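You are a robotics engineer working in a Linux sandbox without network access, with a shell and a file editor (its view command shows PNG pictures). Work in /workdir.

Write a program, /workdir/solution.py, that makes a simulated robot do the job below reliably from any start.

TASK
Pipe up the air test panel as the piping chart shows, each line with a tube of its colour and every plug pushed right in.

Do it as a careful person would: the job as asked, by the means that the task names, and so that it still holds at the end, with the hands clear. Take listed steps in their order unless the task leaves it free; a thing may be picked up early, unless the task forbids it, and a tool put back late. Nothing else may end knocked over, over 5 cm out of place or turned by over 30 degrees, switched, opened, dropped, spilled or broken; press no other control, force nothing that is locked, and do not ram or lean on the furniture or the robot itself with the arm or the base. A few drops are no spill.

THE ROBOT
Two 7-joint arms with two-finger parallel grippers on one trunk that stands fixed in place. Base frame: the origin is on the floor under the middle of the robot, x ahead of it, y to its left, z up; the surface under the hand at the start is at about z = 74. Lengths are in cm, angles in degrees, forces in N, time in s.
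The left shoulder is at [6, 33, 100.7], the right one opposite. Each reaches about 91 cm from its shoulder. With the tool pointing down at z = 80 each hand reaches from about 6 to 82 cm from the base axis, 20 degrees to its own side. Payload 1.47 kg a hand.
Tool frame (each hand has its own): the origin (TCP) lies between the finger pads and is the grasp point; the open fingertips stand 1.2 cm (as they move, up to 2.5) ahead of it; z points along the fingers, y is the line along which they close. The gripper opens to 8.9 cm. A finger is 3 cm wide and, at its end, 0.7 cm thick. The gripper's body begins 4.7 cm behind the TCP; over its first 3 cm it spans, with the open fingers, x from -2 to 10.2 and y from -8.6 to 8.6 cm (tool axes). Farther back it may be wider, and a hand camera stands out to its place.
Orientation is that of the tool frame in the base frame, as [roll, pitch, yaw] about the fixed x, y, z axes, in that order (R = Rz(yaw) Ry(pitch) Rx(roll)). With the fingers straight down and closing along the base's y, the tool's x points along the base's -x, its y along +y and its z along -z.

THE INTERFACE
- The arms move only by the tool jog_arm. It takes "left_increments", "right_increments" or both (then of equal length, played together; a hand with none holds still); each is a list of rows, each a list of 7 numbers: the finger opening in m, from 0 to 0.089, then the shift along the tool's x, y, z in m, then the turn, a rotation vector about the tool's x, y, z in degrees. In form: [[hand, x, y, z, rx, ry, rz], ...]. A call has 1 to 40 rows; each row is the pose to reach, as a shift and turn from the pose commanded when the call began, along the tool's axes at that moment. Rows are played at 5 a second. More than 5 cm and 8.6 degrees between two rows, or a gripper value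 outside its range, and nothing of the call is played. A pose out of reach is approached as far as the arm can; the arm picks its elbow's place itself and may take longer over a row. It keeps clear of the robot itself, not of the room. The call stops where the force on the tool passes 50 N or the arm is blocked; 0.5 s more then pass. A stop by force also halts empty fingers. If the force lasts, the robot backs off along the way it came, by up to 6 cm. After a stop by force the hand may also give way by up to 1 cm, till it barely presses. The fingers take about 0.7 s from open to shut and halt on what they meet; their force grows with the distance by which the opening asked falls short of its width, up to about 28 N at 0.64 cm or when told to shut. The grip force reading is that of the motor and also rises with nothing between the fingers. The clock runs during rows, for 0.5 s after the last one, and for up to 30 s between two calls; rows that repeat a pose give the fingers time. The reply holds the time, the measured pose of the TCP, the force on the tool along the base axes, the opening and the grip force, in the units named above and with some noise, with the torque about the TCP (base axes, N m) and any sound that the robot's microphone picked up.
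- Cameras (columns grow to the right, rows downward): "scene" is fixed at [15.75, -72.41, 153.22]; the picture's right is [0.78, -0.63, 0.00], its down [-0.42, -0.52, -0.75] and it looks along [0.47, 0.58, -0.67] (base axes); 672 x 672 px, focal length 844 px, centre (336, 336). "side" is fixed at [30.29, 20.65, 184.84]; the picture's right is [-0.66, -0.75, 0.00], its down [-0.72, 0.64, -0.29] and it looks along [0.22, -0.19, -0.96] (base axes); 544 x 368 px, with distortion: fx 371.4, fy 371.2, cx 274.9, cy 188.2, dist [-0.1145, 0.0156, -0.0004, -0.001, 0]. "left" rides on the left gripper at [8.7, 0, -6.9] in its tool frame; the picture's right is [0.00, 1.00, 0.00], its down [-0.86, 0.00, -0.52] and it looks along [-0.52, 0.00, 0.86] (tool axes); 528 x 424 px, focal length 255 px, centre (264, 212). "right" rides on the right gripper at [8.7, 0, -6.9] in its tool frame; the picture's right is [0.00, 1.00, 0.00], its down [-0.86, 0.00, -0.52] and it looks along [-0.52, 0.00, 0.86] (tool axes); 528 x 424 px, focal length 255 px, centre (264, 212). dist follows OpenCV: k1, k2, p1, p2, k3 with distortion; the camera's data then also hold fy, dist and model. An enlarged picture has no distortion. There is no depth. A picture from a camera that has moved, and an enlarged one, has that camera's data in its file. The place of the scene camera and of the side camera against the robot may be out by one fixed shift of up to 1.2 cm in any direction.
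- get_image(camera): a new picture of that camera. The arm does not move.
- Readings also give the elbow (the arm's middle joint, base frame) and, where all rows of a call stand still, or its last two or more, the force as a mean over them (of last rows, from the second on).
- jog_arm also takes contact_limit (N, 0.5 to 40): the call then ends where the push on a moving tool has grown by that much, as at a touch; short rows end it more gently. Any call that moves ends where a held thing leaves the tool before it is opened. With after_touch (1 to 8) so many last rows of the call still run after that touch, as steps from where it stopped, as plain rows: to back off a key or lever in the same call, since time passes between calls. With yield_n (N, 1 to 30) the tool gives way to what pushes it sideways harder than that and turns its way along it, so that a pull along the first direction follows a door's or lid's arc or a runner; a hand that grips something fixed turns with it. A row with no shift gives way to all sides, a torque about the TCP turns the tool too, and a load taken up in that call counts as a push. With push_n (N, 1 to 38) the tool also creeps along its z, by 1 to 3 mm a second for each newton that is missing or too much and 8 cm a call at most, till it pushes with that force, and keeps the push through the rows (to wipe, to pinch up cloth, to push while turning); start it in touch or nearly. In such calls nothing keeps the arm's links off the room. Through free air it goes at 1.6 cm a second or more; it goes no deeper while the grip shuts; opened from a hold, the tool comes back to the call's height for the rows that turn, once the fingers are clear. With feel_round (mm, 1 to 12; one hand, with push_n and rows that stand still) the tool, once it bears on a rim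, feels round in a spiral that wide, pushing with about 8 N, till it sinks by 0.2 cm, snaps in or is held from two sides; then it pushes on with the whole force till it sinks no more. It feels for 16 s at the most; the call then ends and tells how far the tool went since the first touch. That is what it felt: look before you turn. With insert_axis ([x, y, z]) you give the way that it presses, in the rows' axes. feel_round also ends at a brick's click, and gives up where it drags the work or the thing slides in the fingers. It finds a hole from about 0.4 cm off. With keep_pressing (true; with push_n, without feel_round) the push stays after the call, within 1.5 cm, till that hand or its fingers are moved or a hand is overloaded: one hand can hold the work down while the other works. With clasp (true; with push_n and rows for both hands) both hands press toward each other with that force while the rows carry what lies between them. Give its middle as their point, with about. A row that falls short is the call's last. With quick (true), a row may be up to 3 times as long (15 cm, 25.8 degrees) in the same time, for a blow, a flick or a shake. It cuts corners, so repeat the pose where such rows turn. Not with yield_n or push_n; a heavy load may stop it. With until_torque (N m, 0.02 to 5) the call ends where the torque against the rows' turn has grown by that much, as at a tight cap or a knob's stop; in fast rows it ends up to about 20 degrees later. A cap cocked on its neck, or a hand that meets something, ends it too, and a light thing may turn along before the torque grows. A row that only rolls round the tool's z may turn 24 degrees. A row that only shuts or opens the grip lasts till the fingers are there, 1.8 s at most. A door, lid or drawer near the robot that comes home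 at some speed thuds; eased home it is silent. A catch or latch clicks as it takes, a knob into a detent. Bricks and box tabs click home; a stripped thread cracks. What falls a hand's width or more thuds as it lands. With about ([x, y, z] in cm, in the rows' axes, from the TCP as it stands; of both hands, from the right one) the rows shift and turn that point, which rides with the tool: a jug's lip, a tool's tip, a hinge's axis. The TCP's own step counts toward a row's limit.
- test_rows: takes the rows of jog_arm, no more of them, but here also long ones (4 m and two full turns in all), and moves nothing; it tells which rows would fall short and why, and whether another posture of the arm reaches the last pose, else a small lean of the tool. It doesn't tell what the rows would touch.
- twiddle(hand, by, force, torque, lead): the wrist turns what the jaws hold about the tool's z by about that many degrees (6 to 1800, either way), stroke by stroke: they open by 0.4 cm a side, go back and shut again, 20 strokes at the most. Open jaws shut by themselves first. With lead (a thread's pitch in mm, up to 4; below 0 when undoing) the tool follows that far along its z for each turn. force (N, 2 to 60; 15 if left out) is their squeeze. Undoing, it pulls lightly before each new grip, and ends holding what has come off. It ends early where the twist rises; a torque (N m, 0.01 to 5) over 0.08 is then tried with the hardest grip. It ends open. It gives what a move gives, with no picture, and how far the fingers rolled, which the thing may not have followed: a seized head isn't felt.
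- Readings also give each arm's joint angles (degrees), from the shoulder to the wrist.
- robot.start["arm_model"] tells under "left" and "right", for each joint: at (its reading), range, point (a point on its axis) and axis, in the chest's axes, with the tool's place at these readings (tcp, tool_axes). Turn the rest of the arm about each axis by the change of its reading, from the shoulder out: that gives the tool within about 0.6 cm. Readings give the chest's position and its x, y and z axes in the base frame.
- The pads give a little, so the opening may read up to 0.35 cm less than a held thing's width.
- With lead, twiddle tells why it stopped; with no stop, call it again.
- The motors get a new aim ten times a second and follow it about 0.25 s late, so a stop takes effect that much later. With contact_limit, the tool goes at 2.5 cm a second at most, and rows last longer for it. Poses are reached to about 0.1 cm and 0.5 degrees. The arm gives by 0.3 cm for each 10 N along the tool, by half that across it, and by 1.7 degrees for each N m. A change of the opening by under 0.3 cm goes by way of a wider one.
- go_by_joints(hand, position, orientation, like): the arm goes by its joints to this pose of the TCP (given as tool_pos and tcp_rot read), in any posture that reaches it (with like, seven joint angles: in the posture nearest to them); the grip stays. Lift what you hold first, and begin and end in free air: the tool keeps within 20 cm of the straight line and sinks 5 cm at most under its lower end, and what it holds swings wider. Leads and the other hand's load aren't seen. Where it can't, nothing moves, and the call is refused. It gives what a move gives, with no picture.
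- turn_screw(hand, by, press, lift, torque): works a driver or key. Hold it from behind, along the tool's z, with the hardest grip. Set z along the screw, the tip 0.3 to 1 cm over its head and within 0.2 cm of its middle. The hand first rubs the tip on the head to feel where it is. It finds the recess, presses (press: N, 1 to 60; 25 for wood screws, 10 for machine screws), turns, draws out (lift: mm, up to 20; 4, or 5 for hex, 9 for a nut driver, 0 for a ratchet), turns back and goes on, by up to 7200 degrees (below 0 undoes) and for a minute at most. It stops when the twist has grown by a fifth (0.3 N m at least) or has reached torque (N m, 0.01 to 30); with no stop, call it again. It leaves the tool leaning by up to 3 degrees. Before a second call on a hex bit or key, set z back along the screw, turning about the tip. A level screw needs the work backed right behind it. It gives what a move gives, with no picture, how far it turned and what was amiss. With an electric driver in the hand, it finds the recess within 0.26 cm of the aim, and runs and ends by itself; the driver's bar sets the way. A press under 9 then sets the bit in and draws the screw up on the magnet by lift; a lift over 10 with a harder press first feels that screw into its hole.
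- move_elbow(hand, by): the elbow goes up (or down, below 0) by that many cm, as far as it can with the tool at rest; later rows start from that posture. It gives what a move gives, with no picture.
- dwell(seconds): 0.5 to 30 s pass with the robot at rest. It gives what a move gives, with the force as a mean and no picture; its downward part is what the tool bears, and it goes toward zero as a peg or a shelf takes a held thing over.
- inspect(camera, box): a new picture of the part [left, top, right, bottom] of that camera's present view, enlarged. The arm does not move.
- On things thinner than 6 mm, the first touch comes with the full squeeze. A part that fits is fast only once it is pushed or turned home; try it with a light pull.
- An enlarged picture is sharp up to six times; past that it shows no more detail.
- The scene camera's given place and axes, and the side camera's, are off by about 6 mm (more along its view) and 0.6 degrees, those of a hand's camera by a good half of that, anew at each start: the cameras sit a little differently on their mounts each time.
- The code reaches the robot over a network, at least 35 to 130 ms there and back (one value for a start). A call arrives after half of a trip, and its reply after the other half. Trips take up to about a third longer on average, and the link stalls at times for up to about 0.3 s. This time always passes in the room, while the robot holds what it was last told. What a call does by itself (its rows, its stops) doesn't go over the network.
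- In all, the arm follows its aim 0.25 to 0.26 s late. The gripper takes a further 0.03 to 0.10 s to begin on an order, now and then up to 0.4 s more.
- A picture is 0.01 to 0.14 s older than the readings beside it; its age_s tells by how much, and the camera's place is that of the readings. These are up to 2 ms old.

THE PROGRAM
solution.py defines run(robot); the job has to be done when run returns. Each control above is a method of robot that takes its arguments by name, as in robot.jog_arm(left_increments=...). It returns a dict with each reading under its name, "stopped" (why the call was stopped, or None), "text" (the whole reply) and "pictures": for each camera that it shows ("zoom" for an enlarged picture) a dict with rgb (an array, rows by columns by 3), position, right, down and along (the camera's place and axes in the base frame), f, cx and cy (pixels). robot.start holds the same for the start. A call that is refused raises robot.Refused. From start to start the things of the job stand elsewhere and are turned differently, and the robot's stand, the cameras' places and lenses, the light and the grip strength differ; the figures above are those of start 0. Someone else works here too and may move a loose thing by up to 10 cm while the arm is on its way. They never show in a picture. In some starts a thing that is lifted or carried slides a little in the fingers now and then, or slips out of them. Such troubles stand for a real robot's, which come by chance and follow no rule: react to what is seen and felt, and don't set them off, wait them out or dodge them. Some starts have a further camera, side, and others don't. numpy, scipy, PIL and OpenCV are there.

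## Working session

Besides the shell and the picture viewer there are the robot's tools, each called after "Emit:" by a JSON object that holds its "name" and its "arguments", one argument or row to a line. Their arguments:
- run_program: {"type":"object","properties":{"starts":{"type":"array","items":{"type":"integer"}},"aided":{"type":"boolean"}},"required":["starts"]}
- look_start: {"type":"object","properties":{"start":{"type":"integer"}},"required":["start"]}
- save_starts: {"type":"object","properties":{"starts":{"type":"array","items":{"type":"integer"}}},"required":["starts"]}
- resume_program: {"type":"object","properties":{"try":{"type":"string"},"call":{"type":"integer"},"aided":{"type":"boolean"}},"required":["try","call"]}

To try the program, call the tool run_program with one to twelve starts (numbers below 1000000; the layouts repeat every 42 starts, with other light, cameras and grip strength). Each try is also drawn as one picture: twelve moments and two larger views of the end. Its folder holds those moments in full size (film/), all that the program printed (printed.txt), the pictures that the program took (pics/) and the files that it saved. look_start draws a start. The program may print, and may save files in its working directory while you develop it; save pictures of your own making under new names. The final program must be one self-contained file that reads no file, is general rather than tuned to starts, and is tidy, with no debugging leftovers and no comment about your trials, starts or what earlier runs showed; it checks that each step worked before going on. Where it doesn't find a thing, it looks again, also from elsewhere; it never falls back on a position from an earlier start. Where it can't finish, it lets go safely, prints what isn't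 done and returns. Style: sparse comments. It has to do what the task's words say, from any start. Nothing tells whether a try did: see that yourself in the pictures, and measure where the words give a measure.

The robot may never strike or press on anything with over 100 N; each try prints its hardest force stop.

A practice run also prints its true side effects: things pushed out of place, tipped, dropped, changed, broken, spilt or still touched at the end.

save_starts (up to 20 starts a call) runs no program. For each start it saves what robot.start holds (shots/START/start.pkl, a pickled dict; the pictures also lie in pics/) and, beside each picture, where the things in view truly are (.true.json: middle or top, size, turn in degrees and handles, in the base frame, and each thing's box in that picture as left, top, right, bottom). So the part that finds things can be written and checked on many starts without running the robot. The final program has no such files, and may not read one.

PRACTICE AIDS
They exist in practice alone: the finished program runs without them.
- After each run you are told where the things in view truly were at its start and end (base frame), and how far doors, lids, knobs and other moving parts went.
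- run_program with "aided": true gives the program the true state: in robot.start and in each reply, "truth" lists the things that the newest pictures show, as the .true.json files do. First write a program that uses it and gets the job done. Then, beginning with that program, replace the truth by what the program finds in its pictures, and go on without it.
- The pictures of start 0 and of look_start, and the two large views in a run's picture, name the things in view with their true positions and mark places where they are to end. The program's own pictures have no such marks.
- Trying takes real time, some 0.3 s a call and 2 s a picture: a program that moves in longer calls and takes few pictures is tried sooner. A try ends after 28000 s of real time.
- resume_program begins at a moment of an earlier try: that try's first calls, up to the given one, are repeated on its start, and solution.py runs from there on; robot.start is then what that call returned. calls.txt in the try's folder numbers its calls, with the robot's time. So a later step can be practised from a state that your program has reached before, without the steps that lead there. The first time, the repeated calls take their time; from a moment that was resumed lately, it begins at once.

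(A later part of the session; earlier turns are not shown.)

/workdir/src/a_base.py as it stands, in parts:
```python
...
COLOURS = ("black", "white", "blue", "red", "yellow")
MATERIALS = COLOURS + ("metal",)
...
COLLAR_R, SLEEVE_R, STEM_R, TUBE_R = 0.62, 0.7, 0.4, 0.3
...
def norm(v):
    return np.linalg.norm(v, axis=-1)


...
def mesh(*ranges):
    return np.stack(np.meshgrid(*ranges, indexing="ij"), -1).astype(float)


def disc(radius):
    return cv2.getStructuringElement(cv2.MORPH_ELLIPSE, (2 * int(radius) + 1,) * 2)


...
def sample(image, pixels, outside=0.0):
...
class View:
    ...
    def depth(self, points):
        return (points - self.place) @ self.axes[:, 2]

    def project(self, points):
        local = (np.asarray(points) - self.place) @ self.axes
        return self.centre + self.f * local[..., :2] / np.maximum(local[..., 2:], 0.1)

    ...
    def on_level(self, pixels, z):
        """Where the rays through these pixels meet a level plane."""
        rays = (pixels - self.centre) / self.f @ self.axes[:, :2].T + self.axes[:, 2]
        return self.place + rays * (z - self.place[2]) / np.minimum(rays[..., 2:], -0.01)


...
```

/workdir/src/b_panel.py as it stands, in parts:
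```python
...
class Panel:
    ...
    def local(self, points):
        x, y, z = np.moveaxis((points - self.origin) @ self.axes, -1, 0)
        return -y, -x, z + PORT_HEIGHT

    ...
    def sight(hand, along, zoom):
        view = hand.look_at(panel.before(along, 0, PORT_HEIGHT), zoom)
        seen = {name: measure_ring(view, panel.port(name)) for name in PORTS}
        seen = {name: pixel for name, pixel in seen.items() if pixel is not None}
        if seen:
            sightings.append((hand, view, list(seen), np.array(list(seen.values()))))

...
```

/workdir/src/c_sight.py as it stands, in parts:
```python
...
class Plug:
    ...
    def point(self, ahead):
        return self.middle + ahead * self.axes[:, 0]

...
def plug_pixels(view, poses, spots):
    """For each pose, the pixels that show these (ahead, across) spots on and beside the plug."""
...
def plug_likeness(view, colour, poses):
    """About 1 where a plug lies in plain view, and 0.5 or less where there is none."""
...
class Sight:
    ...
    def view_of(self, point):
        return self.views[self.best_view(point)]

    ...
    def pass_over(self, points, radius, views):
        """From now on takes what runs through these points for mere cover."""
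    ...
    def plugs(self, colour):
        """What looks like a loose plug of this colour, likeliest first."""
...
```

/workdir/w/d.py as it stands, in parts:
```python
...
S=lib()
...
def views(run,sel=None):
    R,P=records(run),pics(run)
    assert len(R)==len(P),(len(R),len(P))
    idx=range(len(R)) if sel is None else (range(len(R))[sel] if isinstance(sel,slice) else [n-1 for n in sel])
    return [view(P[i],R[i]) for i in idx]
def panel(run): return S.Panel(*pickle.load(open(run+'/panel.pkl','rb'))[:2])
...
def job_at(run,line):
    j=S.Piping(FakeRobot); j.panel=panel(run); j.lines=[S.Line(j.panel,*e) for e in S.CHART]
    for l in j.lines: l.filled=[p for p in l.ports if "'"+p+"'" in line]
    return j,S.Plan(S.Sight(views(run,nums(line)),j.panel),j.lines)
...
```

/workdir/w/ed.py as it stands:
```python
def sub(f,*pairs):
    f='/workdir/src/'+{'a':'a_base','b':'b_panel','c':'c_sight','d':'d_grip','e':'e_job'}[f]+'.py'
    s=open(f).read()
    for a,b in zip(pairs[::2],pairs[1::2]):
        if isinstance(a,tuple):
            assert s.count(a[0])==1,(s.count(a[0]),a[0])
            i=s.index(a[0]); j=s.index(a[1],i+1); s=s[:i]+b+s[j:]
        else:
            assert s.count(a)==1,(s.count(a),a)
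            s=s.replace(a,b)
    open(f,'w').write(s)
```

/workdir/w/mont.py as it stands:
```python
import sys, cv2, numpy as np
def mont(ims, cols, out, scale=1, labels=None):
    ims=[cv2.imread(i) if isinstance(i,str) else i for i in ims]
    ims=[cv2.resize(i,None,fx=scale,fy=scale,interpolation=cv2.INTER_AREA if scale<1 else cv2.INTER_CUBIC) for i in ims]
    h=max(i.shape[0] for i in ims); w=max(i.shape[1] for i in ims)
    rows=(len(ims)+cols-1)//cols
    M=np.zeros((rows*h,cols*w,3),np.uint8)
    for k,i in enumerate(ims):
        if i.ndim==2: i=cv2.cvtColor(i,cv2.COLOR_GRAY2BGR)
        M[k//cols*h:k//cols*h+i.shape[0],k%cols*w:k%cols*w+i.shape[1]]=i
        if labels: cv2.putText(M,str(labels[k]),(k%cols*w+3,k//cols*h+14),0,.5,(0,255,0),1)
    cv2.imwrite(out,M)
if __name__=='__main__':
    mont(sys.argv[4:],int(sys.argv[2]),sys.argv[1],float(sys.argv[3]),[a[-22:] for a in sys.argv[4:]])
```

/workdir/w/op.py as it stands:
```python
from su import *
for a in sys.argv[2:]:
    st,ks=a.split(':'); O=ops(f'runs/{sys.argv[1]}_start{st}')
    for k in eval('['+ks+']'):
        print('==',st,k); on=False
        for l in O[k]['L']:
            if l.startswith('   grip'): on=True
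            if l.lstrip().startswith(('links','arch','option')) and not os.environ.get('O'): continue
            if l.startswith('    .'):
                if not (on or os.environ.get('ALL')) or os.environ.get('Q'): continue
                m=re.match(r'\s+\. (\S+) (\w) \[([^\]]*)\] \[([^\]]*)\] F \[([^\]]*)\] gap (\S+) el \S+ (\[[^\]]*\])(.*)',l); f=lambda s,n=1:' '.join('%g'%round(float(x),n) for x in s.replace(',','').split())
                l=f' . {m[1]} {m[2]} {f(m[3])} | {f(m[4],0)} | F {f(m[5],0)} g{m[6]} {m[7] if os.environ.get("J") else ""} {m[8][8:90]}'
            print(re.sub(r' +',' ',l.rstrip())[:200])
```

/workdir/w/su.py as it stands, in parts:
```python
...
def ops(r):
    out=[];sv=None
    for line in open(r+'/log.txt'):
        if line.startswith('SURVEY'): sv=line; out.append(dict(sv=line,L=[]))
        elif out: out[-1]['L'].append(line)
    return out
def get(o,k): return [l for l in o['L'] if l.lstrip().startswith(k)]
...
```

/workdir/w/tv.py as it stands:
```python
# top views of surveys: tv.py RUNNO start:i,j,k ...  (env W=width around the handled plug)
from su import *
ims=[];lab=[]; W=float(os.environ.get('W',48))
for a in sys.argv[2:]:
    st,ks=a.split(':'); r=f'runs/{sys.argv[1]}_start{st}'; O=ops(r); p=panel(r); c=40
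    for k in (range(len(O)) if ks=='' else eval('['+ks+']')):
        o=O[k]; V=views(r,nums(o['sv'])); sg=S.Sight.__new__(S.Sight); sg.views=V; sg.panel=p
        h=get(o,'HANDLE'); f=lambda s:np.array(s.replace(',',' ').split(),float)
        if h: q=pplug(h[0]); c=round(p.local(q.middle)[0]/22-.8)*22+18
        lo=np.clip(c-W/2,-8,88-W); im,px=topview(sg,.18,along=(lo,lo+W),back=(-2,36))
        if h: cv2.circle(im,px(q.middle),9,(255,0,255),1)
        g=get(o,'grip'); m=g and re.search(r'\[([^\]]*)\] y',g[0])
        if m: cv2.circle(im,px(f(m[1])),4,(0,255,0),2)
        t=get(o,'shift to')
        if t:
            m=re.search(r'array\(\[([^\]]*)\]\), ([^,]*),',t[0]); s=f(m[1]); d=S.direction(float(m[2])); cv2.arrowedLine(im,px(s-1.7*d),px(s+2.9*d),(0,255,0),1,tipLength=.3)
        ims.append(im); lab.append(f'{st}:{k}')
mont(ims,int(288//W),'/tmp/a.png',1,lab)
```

View /tmp/a.png

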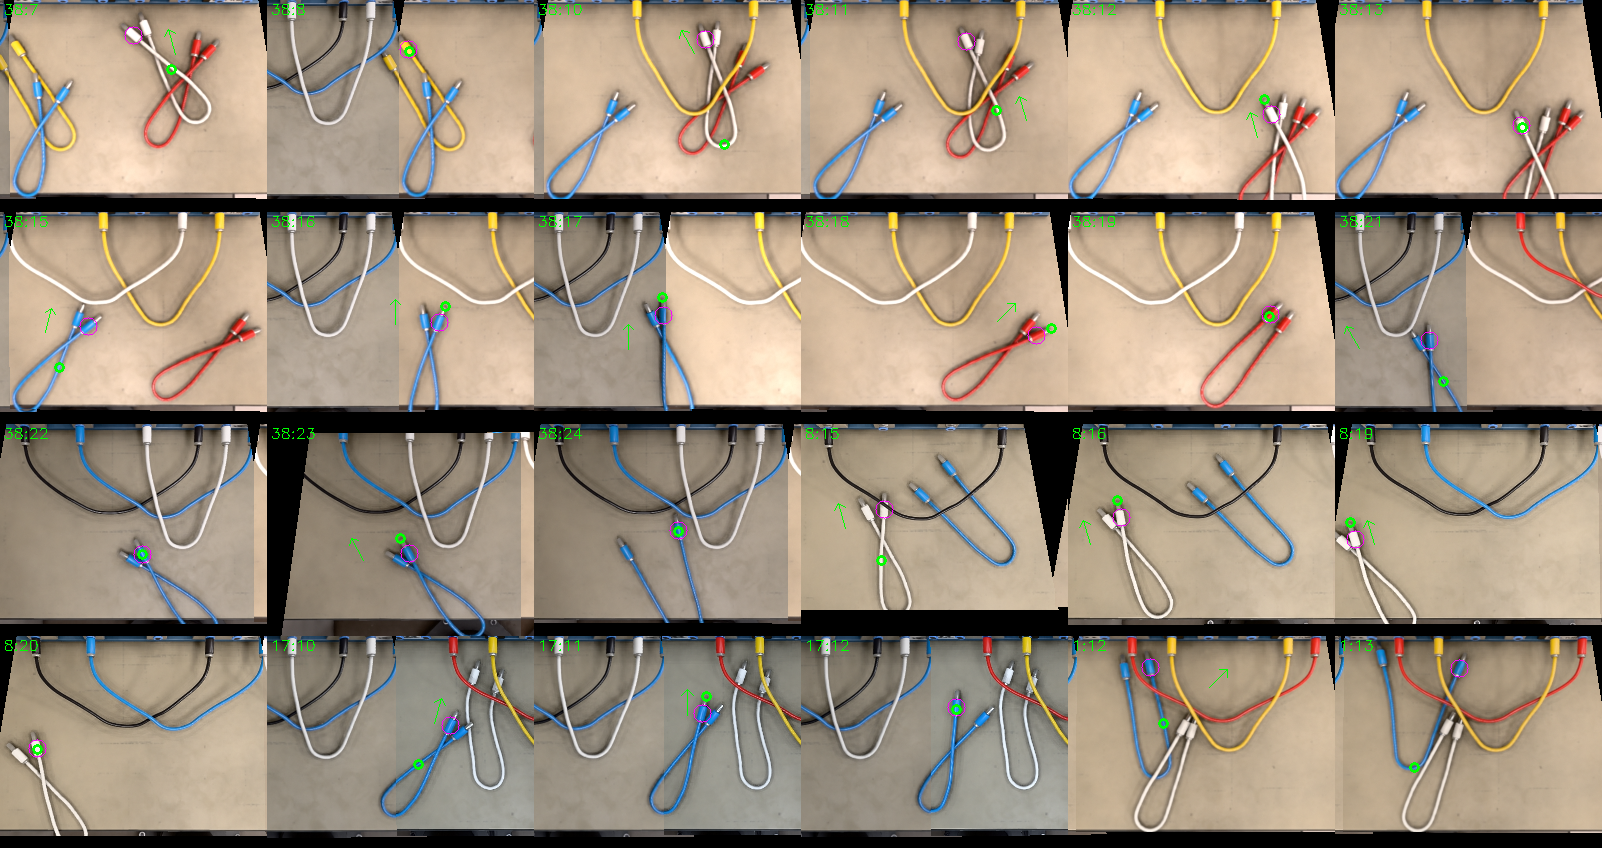

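```bash
cd /workdir && ls exp old runs | tr '\n' ' ' | cut -c1-1500; echo; cat w/d.py; cat mk; ls -t exp | head -1 | xargs -I{} cat exp/{}; head -5 runs/019_start8/calls.txt | cut -c1-200; ls runs/019_start8; df -h /workdir | tail -1
```

```text
exp: e1.py e2.py  old: src012 src016 src019  runs: 004_start0 005_start0 006_start0 007_start0 008_start0 009_start0 010_start0 011_start14 011_start17 011_start2 011_start21 011_start33 011_start34 011_start38 011_start41 011_start5 011_start6 011_start7 011_start8 012_start0 012_start17 012_start21 012_start7 013_start33 014_start33 015_start0 015_start8 016_start0 016_start1 016_start14 016_start17 016_start21 016_start3 016_start33 016_start34 016_start38 016_start41 016_start7 016_start8 017_start0 017_start38 017_start8 018_start0 018_start8 019_start0 019_start1 019_start17 019_start38 019_start41 019_start8 

# dev helpers: load recorded views of a run as solution Views
import sys, glob, json, pickle, os, importlib.util
import numpy as np, cv2
sys.path.insert(0,'/workdir/w')
from mont import mont
def lib():
    import types
    m=types.ModuleType('S')
    for f in sorted(glob.glob('/workdir/src/*.py')):
        exec(compile(open(f).read(),f,'exec'),m.__dict__)
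    sys.modules['S']=m
    return m
S=lib()
def records(run):
    out=[]
    with open(run+'/views.pkl','rb') as f:
        while True:
            try: out.append(pickle.load(f))
            except EOFError: break
    return out
def pics(run):
    fs=[f for f in glob.glob(run+'/pics/*.png') if not os.path.basename(f).startswith('000_')]
    return sorted(fs,key=lambda f:int(os.path.basename(f).split('_')[0]))
def view(f,rec):
    c=json.load(open(f[:-4]+'.json')); c['rgb']=cv2.imread(f)[:,:,::-1].copy()
    v=S.View(c,rec['mount']); v.gap=rec['gap']; v.rec=rec; v.truth=rec['truth']; v.file=f; v.n=rec['n']
    v.tool=(rec['pos'],rec['rot'])
    return v
def views(run,sel=None):
    R,P=records(run),pics(run)
    assert len(R)==len(P),(len(R),len(P))
    idx=range(len(R)) if sel is None else (range(len(R))[sel] if isinstance(sel,slice) else [n-1 for n in sel])
    return [view(P[i],R[i]) for i in idx]
def panel(run): return S.Panel(*pickle.load(open(run+'/panel.pkl','rb'))[:2])
BGR=dict(black=(255,0,255),white=(0,200,0),blue=(255,255,0),red=(0,128,255),yellow=(0,0,0))
def topview(sight,cell=.15,along=(-8,88),back=(-2,40)):
    p=sight.panel
    b,a=np.meshgrid(np.arange(*back,cell),np.arange(*along,cell),indexing='ij')
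    P=p.before(a,b,.5); best=sight.best_view(P); im=np.zeros(P.shape,np.uint8)
    for k,v in enumerate(sight.views): im[best==k]=S.sample(v.rgb,v.project(P))[best==k]
    def px(q):
        al,bk,_=p.local(np.asarray(q)); return np.stack([(al-along[0])/cell,(bk-back[0])/cell],-1).round().astype(np.int32)
    return im[:,:,::-1].copy(),px
import re,ast,time
def tplug(t,yaw=0,pitch=-1):
    y=yaw+(t[2]+90-yaw+90)%180-90; p=(90-(t[3] or 0))*(1 if pitch>0 else -1)
    return S.Plug(t[0].split()[0],np.r_[np.array(t[1])-.6*S.direction(y,p),y,p])
def pplug(line):
    f=re.search(r'<(\w+) \[([^\]]*)\] y(\S+) p(\S+) L([^>]+)>',line)
    return S.Plug(f[1],np.r_[np.array(f[2].split(),float),float(f[3]),float(f[4])],float(f[5]))
def nums(line): return ast.literal_eval(re.search(r'\[[\d, ]+\]',line)[0])
class FakeRobot:
    Refused=RuntimeError
    start=pickle.load(open('/workdir/shots/0/start.pkl','rb'))
def job_at(run,line):
    j=S.Piping(FakeRobot); j.panel=panel(run); j.lines=[S.Line(j.panel,*e) for e in S.CHART]
    for l in j.lines: l.filled=[p for p in l.ports if "'"+p+"'" in line]
    return j,S.Plan(S.Sight(views(run,nums(line)),j.panel),j.lines)
def surveys(run): return [l for l in open(run+'/log.txt') if l.startswith('SURVEY')]
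def held_cases(pattern,tag):
    out=[]
    for r in sorted(glob.glob(pattern)):
        for line in open(r+'/log.txt'):
            if line.startswith('HANDLE'): c=line.split()[2][1:]
            if 'HELD '+tag in line:
                t=ast.literal_eval(line[line.index('] ')+2:]); out.append((r,int(line.split()[2]),c,t[0] if t and t[0][0].startswith(c) else None))
    return out
PAL=np.array([[255,0,255],[255,255,255],[255,100,0],[0,0,255],[0,255,255],[0,90,0]],np.float32)
#!/bin/bash
cd /workdir; cat src/*.py > solution.py; python3 -m py_compile solution.py

def run(robot):
    LOG.extend([open('log.txt', 'w'), open('views.pkl', 'wb')])
    job = Piping(robot)
    job.panel = panel = locate_panel(job.hands)
    job.lines = [Line(job.panel, *entry) for entry in CHART]
    pickle.dump((panel.origin, panel.yaw, [h.mount for h in job.hands]), open('panel.pkl', 'wb'))
    plan = job.survey()
    move = [m for m in job.moves(plan.sight, 'white', 0.6) if m.port == 'VALVE A'][0]
    job.tries[move.port] = 9
    grip = job.find_grip(plan, move, job.hands[0])
    hand = grip.hand
    job.hands[1].travel(vec(32, -36, 108), attitude())
    take(grip)
    ins = Insertion(panel, grip, move.plug, 'PRESS UP')
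    def see(tag):
        r = robot.get_image(camera='scene')
        T = [t for t in r['truth'] if t['name'] == 'white plug' and panel.local(vec(*t['centre']))[0] < 35]
        log('SEE', tag, 'F', hand.force, [(np.round(panel.local(vec(*t['centre'])), 1).tolist(), t['yaw'] + 90, t.get('tilt')) for t in T])
    start = hand.pos.copy()
    hand.move(start + 38 * UP, step=2.5)
    for L, B, mid, yaw in ((10, 10, None, 0), (5, 12, None, 0), (0, 14, None, 0), (10, 4, None, 0), (10, 16, None, 0), (12, 8, (0, 2, 25), 0), (12, 8, (12, 8, 12), 0),
            (12, 8, (10, 10, 12), 45), (12, 8, (6, 12, 12), 80), (5, 6, None, 0), (12, 10, (0, 12, 20), 0), (16, 6, None, 0)):
        p, r = ins.pose(20 - L, B, 38)
        r = euler('z', yaw) @ r
        hand.move(p, r, step=2.5, hold=3)
        hand.follow(([(ins.pose(20 - mid[0], *mid[1:])[0], r)] if mid else []) + [ins.pose(20, 2, 8), ins.pose(20, 0.6, 4.8)], step=1.5, hold=3)
        see((L, B, mid, yaw))
    hand.move(*ins.pose(20, 5, 0.9), step=1)
    release(hand)
1 1.6 s jog_arm
2 3.1 s jog_arm
3 3.2 s inspect
4 3.2 s inspect
5 3.3 s inspect
calls.txt
film
film.png
log.txt
panel.pkl
pics
printed.txt
solution.py
views.pkl
/dev/vda        252G  3.1G   79G   4% /
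```

```bash
cd /workdir && ./py w/tv.py 019 1:6,7,9,10 8:6,9,10,12,13,14,17 0:4,7,9,11,13 17:4,6,15 41:7,10,13,16 1:16
```

```text
(no output)
```

View /tmp/a.png

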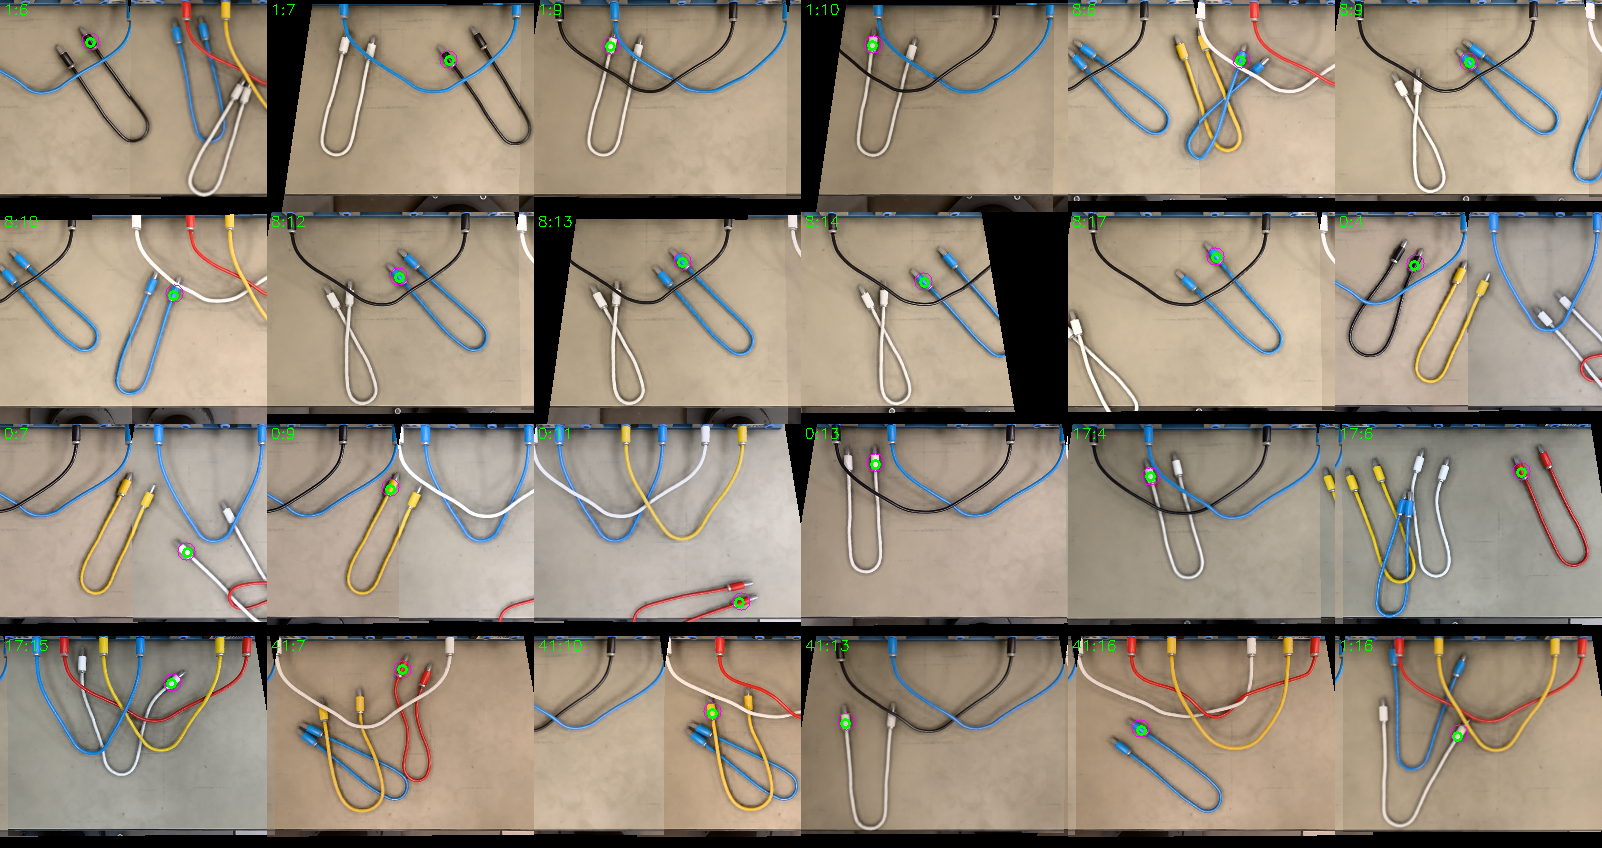

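```bash
cd /workdir && Q=1 ./py w/op.py 019 1:12,13,14,18,20,21 38:4 | cut -c1-190 | grep -v "^ other\|^ gap"; ./py w/tv.py 019 1:18,19,20,21,22 38:4,5 17:14,16,17 41:5,6
```

```text
== 1 12
HANDLE 723.3 <blue [ 67.44 -18.2 74.62] y13.0 p0.0 L0.97> GATE SHUT right tries 0
CLOSE [89, 88, 87] [ 67.44 -18.2 74.62]
 fitted <blue [ 67.39 -18.14 74.62] y12.8 p0.0 L0.96> [('blue plug', [68.0, -18.0, 74.7], -77.0, 90)]
 direct <sleeve DIRECT right [ 66.75 -18.28 74.62] y13 t22.0 open2.9 a-0.7 rooms[1.95 1.95] entry[-1.86 3.68] c7.3>
CLOSE [92, 91, 90] [ 57.34 -20.61 74.42]
 grip <tube shift right [ 57.4 -20.55 74.22] y13 t0.0 open2.1 a-10.5 rooms[1.95 1.95] entry[0. 0.] c4.5>
 down [-0.07 -0.01 0.02] [-0.4 -0.7 2.2]
 shift to [ 57.65 -22.8 76.62] (array([ 65.01, -29.99, 74.62]), -45.138716122219975, 0.993266095704691, 2.5901323933339317)
== 1 13
HANDLE 758.4 <blue [ 67.24 -25.82 74.62] y-23.4 p0.0 L1.00> GATE SHUT right tries 1
CLOSE [98, 97, 96] [ 67.24 -25.82 74.62]
 fitted <blue [ 67.29 -25.79 74.62] y-21.8 p-0.0 L0.99> [('blue plug', [67.9, -26.0, 74.7], -113.0, 90)]
 direct None
CLOSE [101, 100, 99] [ 49.46 -16.3 74.42]
 grip <tube shift right [ 49.43 -17.58 74.32] y-76 t0.0 open1.6 a-20.3 rooms[1.95 0.61] entry[0. 0.] c13.0>
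 down [0.1 0. 0.58] [ 1.1 -0.4 0.5]
SETBACK <run_path>.Setback: a finger landed on something
== 1 14
HANDLE 793.5 <blue [ 67.22 -25.8 74.62] y-23.4 p0.0 L0.97> GATE SHUT right tries 2
CLOSE [107, 106, 105] [ 67.22 -25.8 74.62]
 fitted <blue [ 67.3 -25.75 74.62] y-23.1 p-0.0 L0.99> [('blue plug', [67.9, -26.0, 74.7], -113.0, 90)]
 direct None
CLOSE [110, 109, 108] [ 54.56 -20.88 74.42]
 grip <tube shift right [ 55.93 -21.35 74.22] y-20 t0.0 open1.6 a-11.9 rooms[1.95 0.76] entry[0. 0.] c7.7>
 down [0.14 0.04 0.57] [-1.1 -0.4 1.9]
SETBACK <run_path>.Setback: a finger landed on something
== 1 18
HANDLE 984.9 <blue [ 67.23 -25.75 74.62] y-23.4 p0.0 L1.00> GATE SHUT right tries 3
CLOSE [134, 133, 132] [ 67.23 -25.75 74.62]
 fitted <blue [ 67.29 -25.71 74.62] y-23.2 p-0.0 L0.99> [('blue plug', [67.9, -26.0, 74.7], -113.0, 90)]
 direct None
CLOSE [137, 136, 135] [ 52.2 -20.38 74.42]
 grip <tube shift right [ 52.24 -20.36 74.22] y-18 t0.0 open2.1 a-16.1 rooms[1.95 1.95] entry[0. 0.] c9.0>
 down [-0.07 -0. 0.02] [ 0.5 -0.1 -0.4]
 shift to [ 49.07 -27.96 76.62] (array([ 65.02, -26.99, 74.62]), -0.13871612221997387, 4.400411335054372, 6.6039102902168425)
== 1 20
HANDLE 1086.0 <blue [ 60.62 -16.04 74.62] y55.7 p0.0 L0.95> VALVE D right tries 0
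CLOSE [149, 148, 147] [ 60.62 -16.04 74.62]
 fitted <blue [ 60.57 -16.04 74.62] y52.7 p-0.0 L0.90> [('blue plug', [61.0, -15.6, 74.8], -35.0, 80)]
 direct <sleeve DIRECT right [ 60.39 -16.28 74.62] y53 t15.0 open2.3 a-0.3 rooms[0.28 1.95] entry[-0.3 -0.4] c10.4>
CLOSE [152, 151, 150] [ 53.03 -25.25 74.42]
 grip <tube shift right [ 53.15 -25.31 75.12] y50 t0.0 open2.1 a-11.9 rooms[1.95 1.95] entry[0. 0.] c5.7>
 down [ 0.01 -0.06 0.02] [0.7 0.1 0.4]
 shift to [ 49.84 -22.08 75.82] (array([ 56.05, -11.96, 74.62]), 59.861283877780025, 1.8666666666666667, 3.2872530447892117)
== 1 21
HANDLE 1123.7 <blue [ 61.27 -16.05 74.62] y47.7 p0.0 L1.00> VALVE D right tries 1
CLOSE [158, 157, 156] [ 61.27 -16.05 74.62]
 fitted <blue [ 61.19 -16.11 74.87] y47.4 p-11.0 L1.00> [('blue plug', [61.7, -15.7, 74.8], -40.0, 80)]
 direct <sleeve DIRECT right [ 60.99 -16.32 74.93] y47 t15.0 open2.3 a-0.3 rooms[0.34 1.95] entry[0. 0.] c9.5>
CLOSE [161, 160, 159] [ 53.11 -24.87 74.42]
 grip <tube shift right [ 53.22 -24.9 75.42] y49 t0.0 open2.1 a-11.9 rooms[1.95 1.95] entry[0. 0.] c5.8>
 down [-0.1 0.1 0.03] [0.8 0. 0.1]
 shift to [ 51.68 -19.27 75.82] (array([57.56, -8.97, 74.62]), 59.861283877780025, 1.8666666666666667, 3.7012850746638857)
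== 38 4
HANDLE 305.2 <white [64.95 30.69 74.7 ] y-20.0 p0.0 L0.78> PRESS UP left tries 0
CLOSE [50, 49, 48] [64.95 30.69 74.7 ]
 fitted <white [65.13 30.75 74.7 ] y-19.6 p-0.0 L0.82> [('white plug', [65.7, 30.6, 74.7], -110.0, 90)]
 direct <sleeve DIRECT left [65.13 30.75 74.7 ] y-20 t30.0 open2.9 a0.0 rooms[1.95 1.95] entry[-0.44 1.75] c3.1>
 grip <sleeve DIRECT left [65.13 30.75 74.7 ] y-20 t30.0 open2.9 a0.0 rooms[1.95 1.95] entry[-0.44 1.75] c3.1>
 down [-0. 0.05 -0.07] [0.2 0.2 0.2]
 LAY 0 (34.82013048376736, 14.420190005209063) 5.0
 HELD ready 51 tip [69.8 19.48 78.6 ] [('white plug', [67.4, 19.5, 79.1], -89.0, 113)]
 nudge [-0.34 0.06 0.02] [-0.6 -0.29 -0.04] 1.4 snapsnap
 nudge [ 0.27 0.03 -0.11] [-0.2 -0.02 -0.3 ] 1.4 snapsnap
 nudge [ 0.53 -0.03 -0.02] [ 0.02 0.23 -0.2 ] 1.4 snapsnap
 nudge [0.96 0.05 0.07] [-0.36 -0.14 0.73] 1.4 snapsnap
 nudge [ 1.29 -0.03 0.16] [-3. -0.37 2.5 ] 1.4 snapsnap
 nudge [ 1.45 -0.08 0.1 ] [-10.14 -0.63 3.85] 1.4 snapsnap
 nudge [ 1.58 -0.15 -0.09] [-17.84 -0.12 4.52] 1.4 snapsnap
 nudge [ 1.68 -0.16 -0.19] [-21.44 0.46 4.66] 1.4 snapsnap
 nudge [ 1.69 -0.15 -0.21] [-33.4 1.84 8.21] 1.4 snapsnap
 nudge [1.55 0.03 0.48] [-0.05 0.3 0.25] 1.4 snapsnap
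 nudge [1.33 0.09 0.48] [ 0.16 0.22 -0.13] 1.4 snapsnap
 nudge [1.12 0.02 0.5 ] [ 0.18 -0.21 -0.02] 1.4 snapsnap
 PUSHED snap False depth 1.69 pull -0.2 [1.12 0.02 0.5 ]
 nudge [-0.36 0.04 0.21] [ 0.21 -0.09 0.31] 1.4 snapsnap
 nudge [0.3 0.01 0.28] [-0.42 0.02 -0.3 ] 1.4 snapsnap
 nudge [ 0.67 -0.04 0.28] [-0.39 0.18 0.11] 1.4 snapsnap
 nudge [ 1. -0.07 0.29] [-0.06 -0.01 -0.19] 1.4 snapsnap
 nudge [ 1.46 -0.08 0.31] [-0.78 -0.15 -0.05] 1.4 snapsnap
 nudge [ 1.73 -0.09 0.21] [-4.88 0.21 0.95] 1.4 snapsnap
 nudge [ 1.76 -0.08 0.12] [-14.49 0.73 3.24] 1.4 snapsnap
 nudge [ 1.87 -0.14 -0.11] [-21.59 1.97 4.6 ] 1.4 snapsnap
 nudge [ 1.89 -0.13 -0.11] [-31.19 1.85 7.58] 1.4 snapsnap
 nudge [ 1.55 -0.01 0.5 ] [0.08 0.19 0.51] 1.4 snapsnap
 nudge [ 1.33 -0.04 0.6 ] [0. 0.25 0.09] 1.4 snapsnap
 PUSHED snap False depth 1.89 pull 0.0 [ 1.33 -0.04 0.6 ]
SETBACK <run_path>.Setback: the plug did not go in
 SEAT REGULATOR OUT black 0.0 0.93 0.56 [53, 54]
 SEAT PRESS UP white -0.12 0.0 0.24 [53, 54]
EMPTY PRESS UP
 SEAT PRESS DOWN blue 0.16 1.0 0.5 [53, 54]
RESEAT PRESS DOWN 0.1600000000000001
 down [-0.09 -0.09 -0.05] [-0.7 0.2 -0.5]
 nudge [ 1.48 -0.05 -0.16] [-9.07 0.16 2.64] 1.4 snapsnap
 nudge [ 1.6 -0.03 -0.34] [-16.2 0.71 4.39] 1.4 snapsnap
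 nudge [ 1.85 -0. -0.48] [-18.08 0.66 3.01] 1.4 snapsnap
 nudge [ 1.85 -0. -0.5 ] [-29.46 0.44 7.01] 1.4 snapsnap
 nudge [ 1.89 0.01 -0.44] [ 10.27 0.14 -12.66] 1.4 snapsnap
 PUSHED snap False depth 1.85 pull -10.3 [ 1.89 0.01 -0.44]
 nudge [ 1.88 0.01 -0.46] [-4.57 0.95 -0.01] 1.4 snapsnap
 SEAT REGULATOR OUT black 0.0 0.95 0.56 [55, 56]
 SEAT PRESS DOWN blue 0.0 1.0 0.56 [55, 56]
 SEAT VALVE IN black -0.04 0.99 0.61 [57, 58]
 SEAT VALVE B blue -0.08 1.0 0.56 [57, 58]
```

View /tmp/a.png

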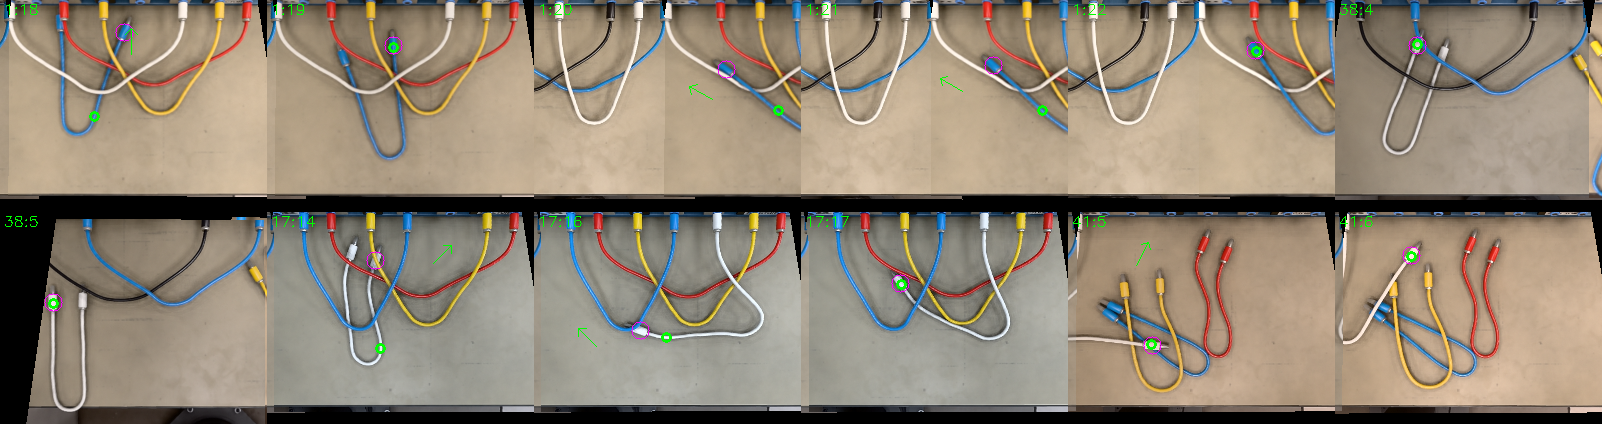

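```bash
cd /workdir && ./py - <<'EOF'
from su import *
r='runs/019_start8'; O=ops(r); ims=[]
for k in (21,22,23,24):
    j,plan=job_at(r,O[k]['sv']); sg=plan.sight
    P=sg.plugs('white'); print(k,P[:3], [ (t['centre'],t['yaw'],t.get('tilt')) for t in sg.views[0].truth if t['name']=='white plug' and t['centre'][0]<66])
    c=[t for t in sg.views[0].truth if t['name']=='white plug' and t['centre'][0]<66][0]['centre']
    v=sg.view_of(np.array(c)); x,y=v.project(np.array(c)).astype(int)
    im=cv2.copyMakeBorder(v.rgb,80,80,80,80,0)[y:y+160,x:x+160,::-1]; ims.append(cv2.resize(im,None,fx=2,fy=2))
    print(''.join(l for l in O[k]['L'] if l.lstrip().startswith(('links','fitted','HANDLE')))[:600])
mont(ims,4,'/tmp/a.png',1)
EOF
```

```text
21 [] [([53.3, 5.0, 74.7], 42.0, 90), ([60.4, 19.5, 78.8], 90.0, 89), ([60.3, -2.3, 78.8], -88.0, 90), ([60.3, -30.5, 78.8], -92.0, 90)]
   links <white PRESS UP y-0.0 p0.0 L1.00> []

22 [<white [58.3  20.19 74.69] y-1.6 p0.0 L0.38>] [([53.3, 5.0, 74.7], 42.0, 90), ([60.4, 19.5, 78.8], 90.0, 89), ([60.3, -2.3, 78.8], -88.0, 90), ([60.3, -30.5, 78.8], -92.0, 90)]
   links <white [58.3  20.19 74.69] y-1.6 p0.0 L0.38> [123.4]
   links <white PRESS UP y-0.0 p0.0 L1.00> [88.3]

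23 [<white [ 57.65 -29.82  74.69] y-29.0 p0.0 L0.40>] [([53.3, 5.0, 74.7], 42.0, 90), ([60.4, 19.5, 78.8], 90.0, 89), ([60.3, -2.3, 78.8], -88.0, 90), ([60.3, -30.5, 78.8], -92.0, 90)]
   links <white [ 57.65 -29.82  74.69] y-29.0 p0.0 L0.40> [147.6]
   links <white PRESS UP y-0.0 p0.0 L1.00> [1793.6]
HANDLE 1154.5 <white [ 57.65 -29.82  74.69] y-29.0 p0.0 L0.40> VALVE A right tries 0
   fitted <white [ 56.12 -29.68  78.69] y163.7 p-16.7 L0.24> []

24 [<white [52.6   5.   74.69] y-44.8 p0.0 L0.53>, <white [49.82 19.21 74.69] y170.2 p0.0 L0.38>] [([53.3, 5.0, 74.7], 42.0, 90), ([60.4, 19.5, 78.8], 90.0, 89), ([60.3, -2.3, 78.8], -88.0, 90), ([60.3, -30.5, 78.8], -92.0, 90)]
   links <white [52.6   5.   74.69] y-44.8 p0.0 L0.53> [18.2, 3.0]
   links <white [49.82 19.21 74.69] y170.2 p0.0 L0.38> [274.3, 64.5]
   links <white PRESS UP y-0.0 p0.0 L1.00> [3.0, 63.7]
HANDLE 1168.4 <white [52.6   5.   74.69] y-44.8 p0.0 L0.53> VALVE A left tries 1
   fitted <white [52.93  5.44 74.69] y-48.0 p0.0 L0.69> [('white plug', [53.3, 5.0, 74.7], 42.0, 90)]
```

View /tmp/a.png

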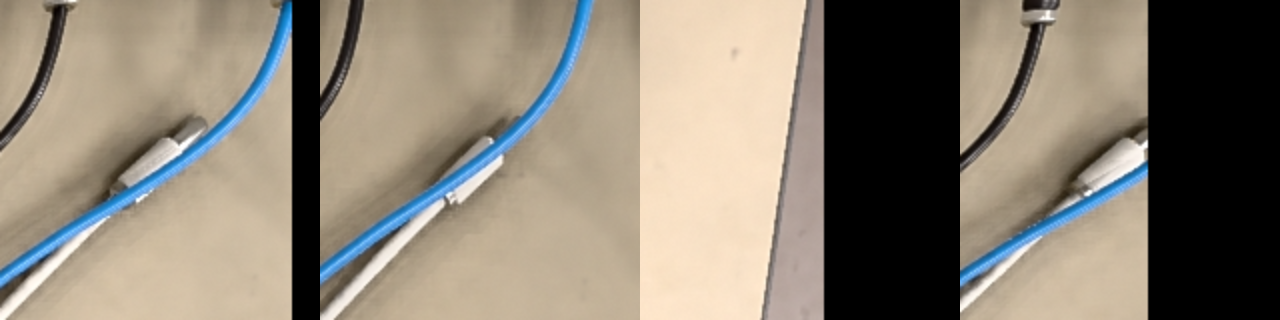

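```bash
cd /workdir && ./py - <<'EOF'
from su import *
r='runs/019_start8'; O=ops(r); ims=[]
for k in (21,22,24):
    j,plan=job_at(r,O[k]['sv']); sg=plan.sight
    c=np.array([52.93,5.44,74.69])
    v=sg.view_of(c); x,y=v.project(c).astype(int)
    print(S.plug_likeness(v,'white',np.array([[*c,-48,0]])))
    for a in (v.rgb[:,:,::-1], (np.stack([v.maps['white'],v.maps['white'],np.maximum(v.covers['white']*.6,v.maps['white'])],-1)*255).astype(np.uint8)):
        im=cv2.copyMakeBorder(a,60,60,60,60,0)[y:y+120,x:x+120]; ims.append(cv2.resize(im,None,fx=2,fy=2))
    if k==21:
        px=S.plug_pixels(v,np.array([[*c,-48,0]]),S.mesh([0.5],np.arange(-1.2,1.3,.2)))[0,0]
        print(S.sample(v.rgb,px).tolist(), v.rgb[y-50,x-20], v.rgb[y+50,x])
mont(ims,6,'/tmp/a.png',1)
EOF
```

```text
[0.35]
[[176, 161, 137], [162, 153, 141], [114, 161, 213], [92, 175, 244], [29, 111, 170], [236, 239, 245], [210, 203, 195], [205, 197, 189], [184, 176, 166], [139, 130, 120], [58, 49, 34], [79, 68, 52], [112, 100, 83]] [180 163 138] [209 191 163]
[0.41]
[0.4]
```

View /tmp/a.png

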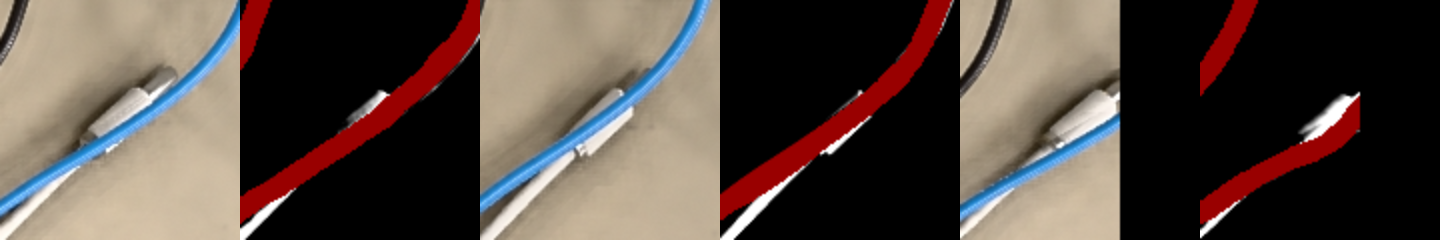

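```bash
cd /workdir && cat > w/det.py <<'EOF'
# detection stats on recorded aided surveys: det.py GLOB step
from su import *
import collections
T=collections.defaultdict(list); F=collections.defaultdict(list); bad=[]
step=int(sys.argv[2]); n=0
for r in sorted(glob.glob(sys.argv[1])):
    for k,o in enumerate(ops(r)):
        n+=1
        if n%step: continue
        j,plan=job_at(r,o['sv']); sg=plan.sight
        tr={tuple(t['centre']):t for v in sg.views for t in v.truth or [] if t['name'].endswith('plug')}.values()
        for c in ('white','blue','black'):
            if all(l.done for l in j.lines if l.colour==c): continue
            P=sg.plugs(c); used=[]
            for t in tr:
                q=np.array(t['centre']); a,b,h=j.panel.local(q)
                if not t['name'].startswith(c) or (b<2 and h>4): continue
                v=sg.view_of(q); q0=v.on_level(v.project(q),74.7)
                m=[p for p in P if S.norm((p.point(.6)-q0)[:2])<1.4]; used+=m
                T[c].append(m[0].likeness if m else 0)
                if T[c][-1]<.45: bad.append((r[5:].replace('_start',':'),k,c,round(T[c][-1],2),round(h,1)))
            F[c].append(max([p.likeness for p in P if p not in used]+[0]))
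for c in T: print(c,len(T[c]),'true pct 2/5/10/25/50',np.percentile(T[c],[2,5,10,25,50]),'false 50/75/90/98',np.percentile(F[c],[50,75,90,98]))
print(bad)
EOF
cp -r src /tmp/src_base
(time ./py w/det.py 'runs/019*' 1) > /tmp/det0.txt 2>&1 &
sleep 3
./py - <<'EOF'
from ed import sub
sub('c', ('    def pass_over(', '    def plugs('), '''    def pass_over(self, points, radius, views, colour=None):
        """From now on takes what runs through these points, or what has this colour there, for mere cover."""
        for view in views:
            near = np.zeros_like(view.maps["any"])
            width = 2 * radius * view.f / view.depth(points[0])
            cv2.polylines(near, [view.project(points).astype(np.int32)], False, 1, int(width) + 2)
            mask = near * cv2.morphologyEx(view.maps[colour], cv2.MORPH_CLOSE, disc(width / 3)) if colour else near
            for name in MATERIALS:
                view.maps[name] *= 1 - (near if name in (colour, "metal") else mask)
            for name in COLOURS:
                view.covers[name] = np.maximum(view.covers[name], mask)

''')
sub('d', 'traced.append(path)', 'traced.append(line)',
 '''        for path in traced:
            sight.pass_over(path, TUBE_R, [sight.view_of(path[0])])''','''        for line in traced:
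            sight.pass_over(line.arch, TUBE_R, [sight.view_of(line.arch[0])], line.colour)''')
EOF
grep -n "def pass_over" -A16 src/c_sight.py | tail -6
(time ./py w/det.py 'runs/019*' 1) > /tmp/det1.txt 2>&1; wait; cat /tmp/det0.txt /tmp/det1.txt
```

```text
208-
209-    def plugs(self, colour):
210-        """What looks like a loose plug of this colour, likeliest first."""
211-        panel = self.panel
212-        grid = panel.before(*mesh(np.arange(-19, 100, 0.2), np.arange(-1, TABLE_DEPTH + 2, 0.2)).T, SLEEVE_R)
213-        core = cv2.filter2D(self.share(colour, grid), -1, disc(3) / disc(3).sum())
white 281 true pct 2/5/10/25/50 [0.56 0.65 0.76 0.86 0.91] false 50/75/90/98 [0.   0.37 0.44 0.55]
blue 254 true pct 2/5/10/25/50 [0.77 0.8  0.81 0.93 1.  ] false 50/75/90/98 [0.18 0.4  0.46 0.52]
black 48 true pct 2/5/10/25/50 [0.79 0.82 0.83 0.85 0.89] false 50/75/90/98 [0.   0.37 0.42 0.52]
[('019:1', 15, 'blue', 0, 0.8), ('019:17', 13, 'white', 0, 0.7), ('019:8', 21, 'white', 0, 0.7), ('019:8', 22, 'white', 0, 0.7), ('019:8', 23, 'white', 0, 0.7)]

real	2m36.077s
user	2m33.479s
sys	0m0.995s
white 281 true pct 2/5/10/25/50 [0.62 0.67 0.79 0.86 0.92] false 50/75/90/98 [0.   0.36 0.42 0.54]
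blue 254 true pct 2/5/10/25/50 [0.77 0.8  0.82 0.93 1.  ] false 50/75/90/98 [0.   0.4  0.45 0.52]
black 48 true pct 2/5/10/25/50 [0.79 0.82 0.83 0.86 0.89] false 50/75/90/98 [0.   0.37 0.42 0.52]
[('019:1', 15, 'blue', 0, 0.8), ('019:8', 23, 'white', 0, 0.7)]

real	2m34.013s
user	2m31.529s
sys	0m0.882s
```

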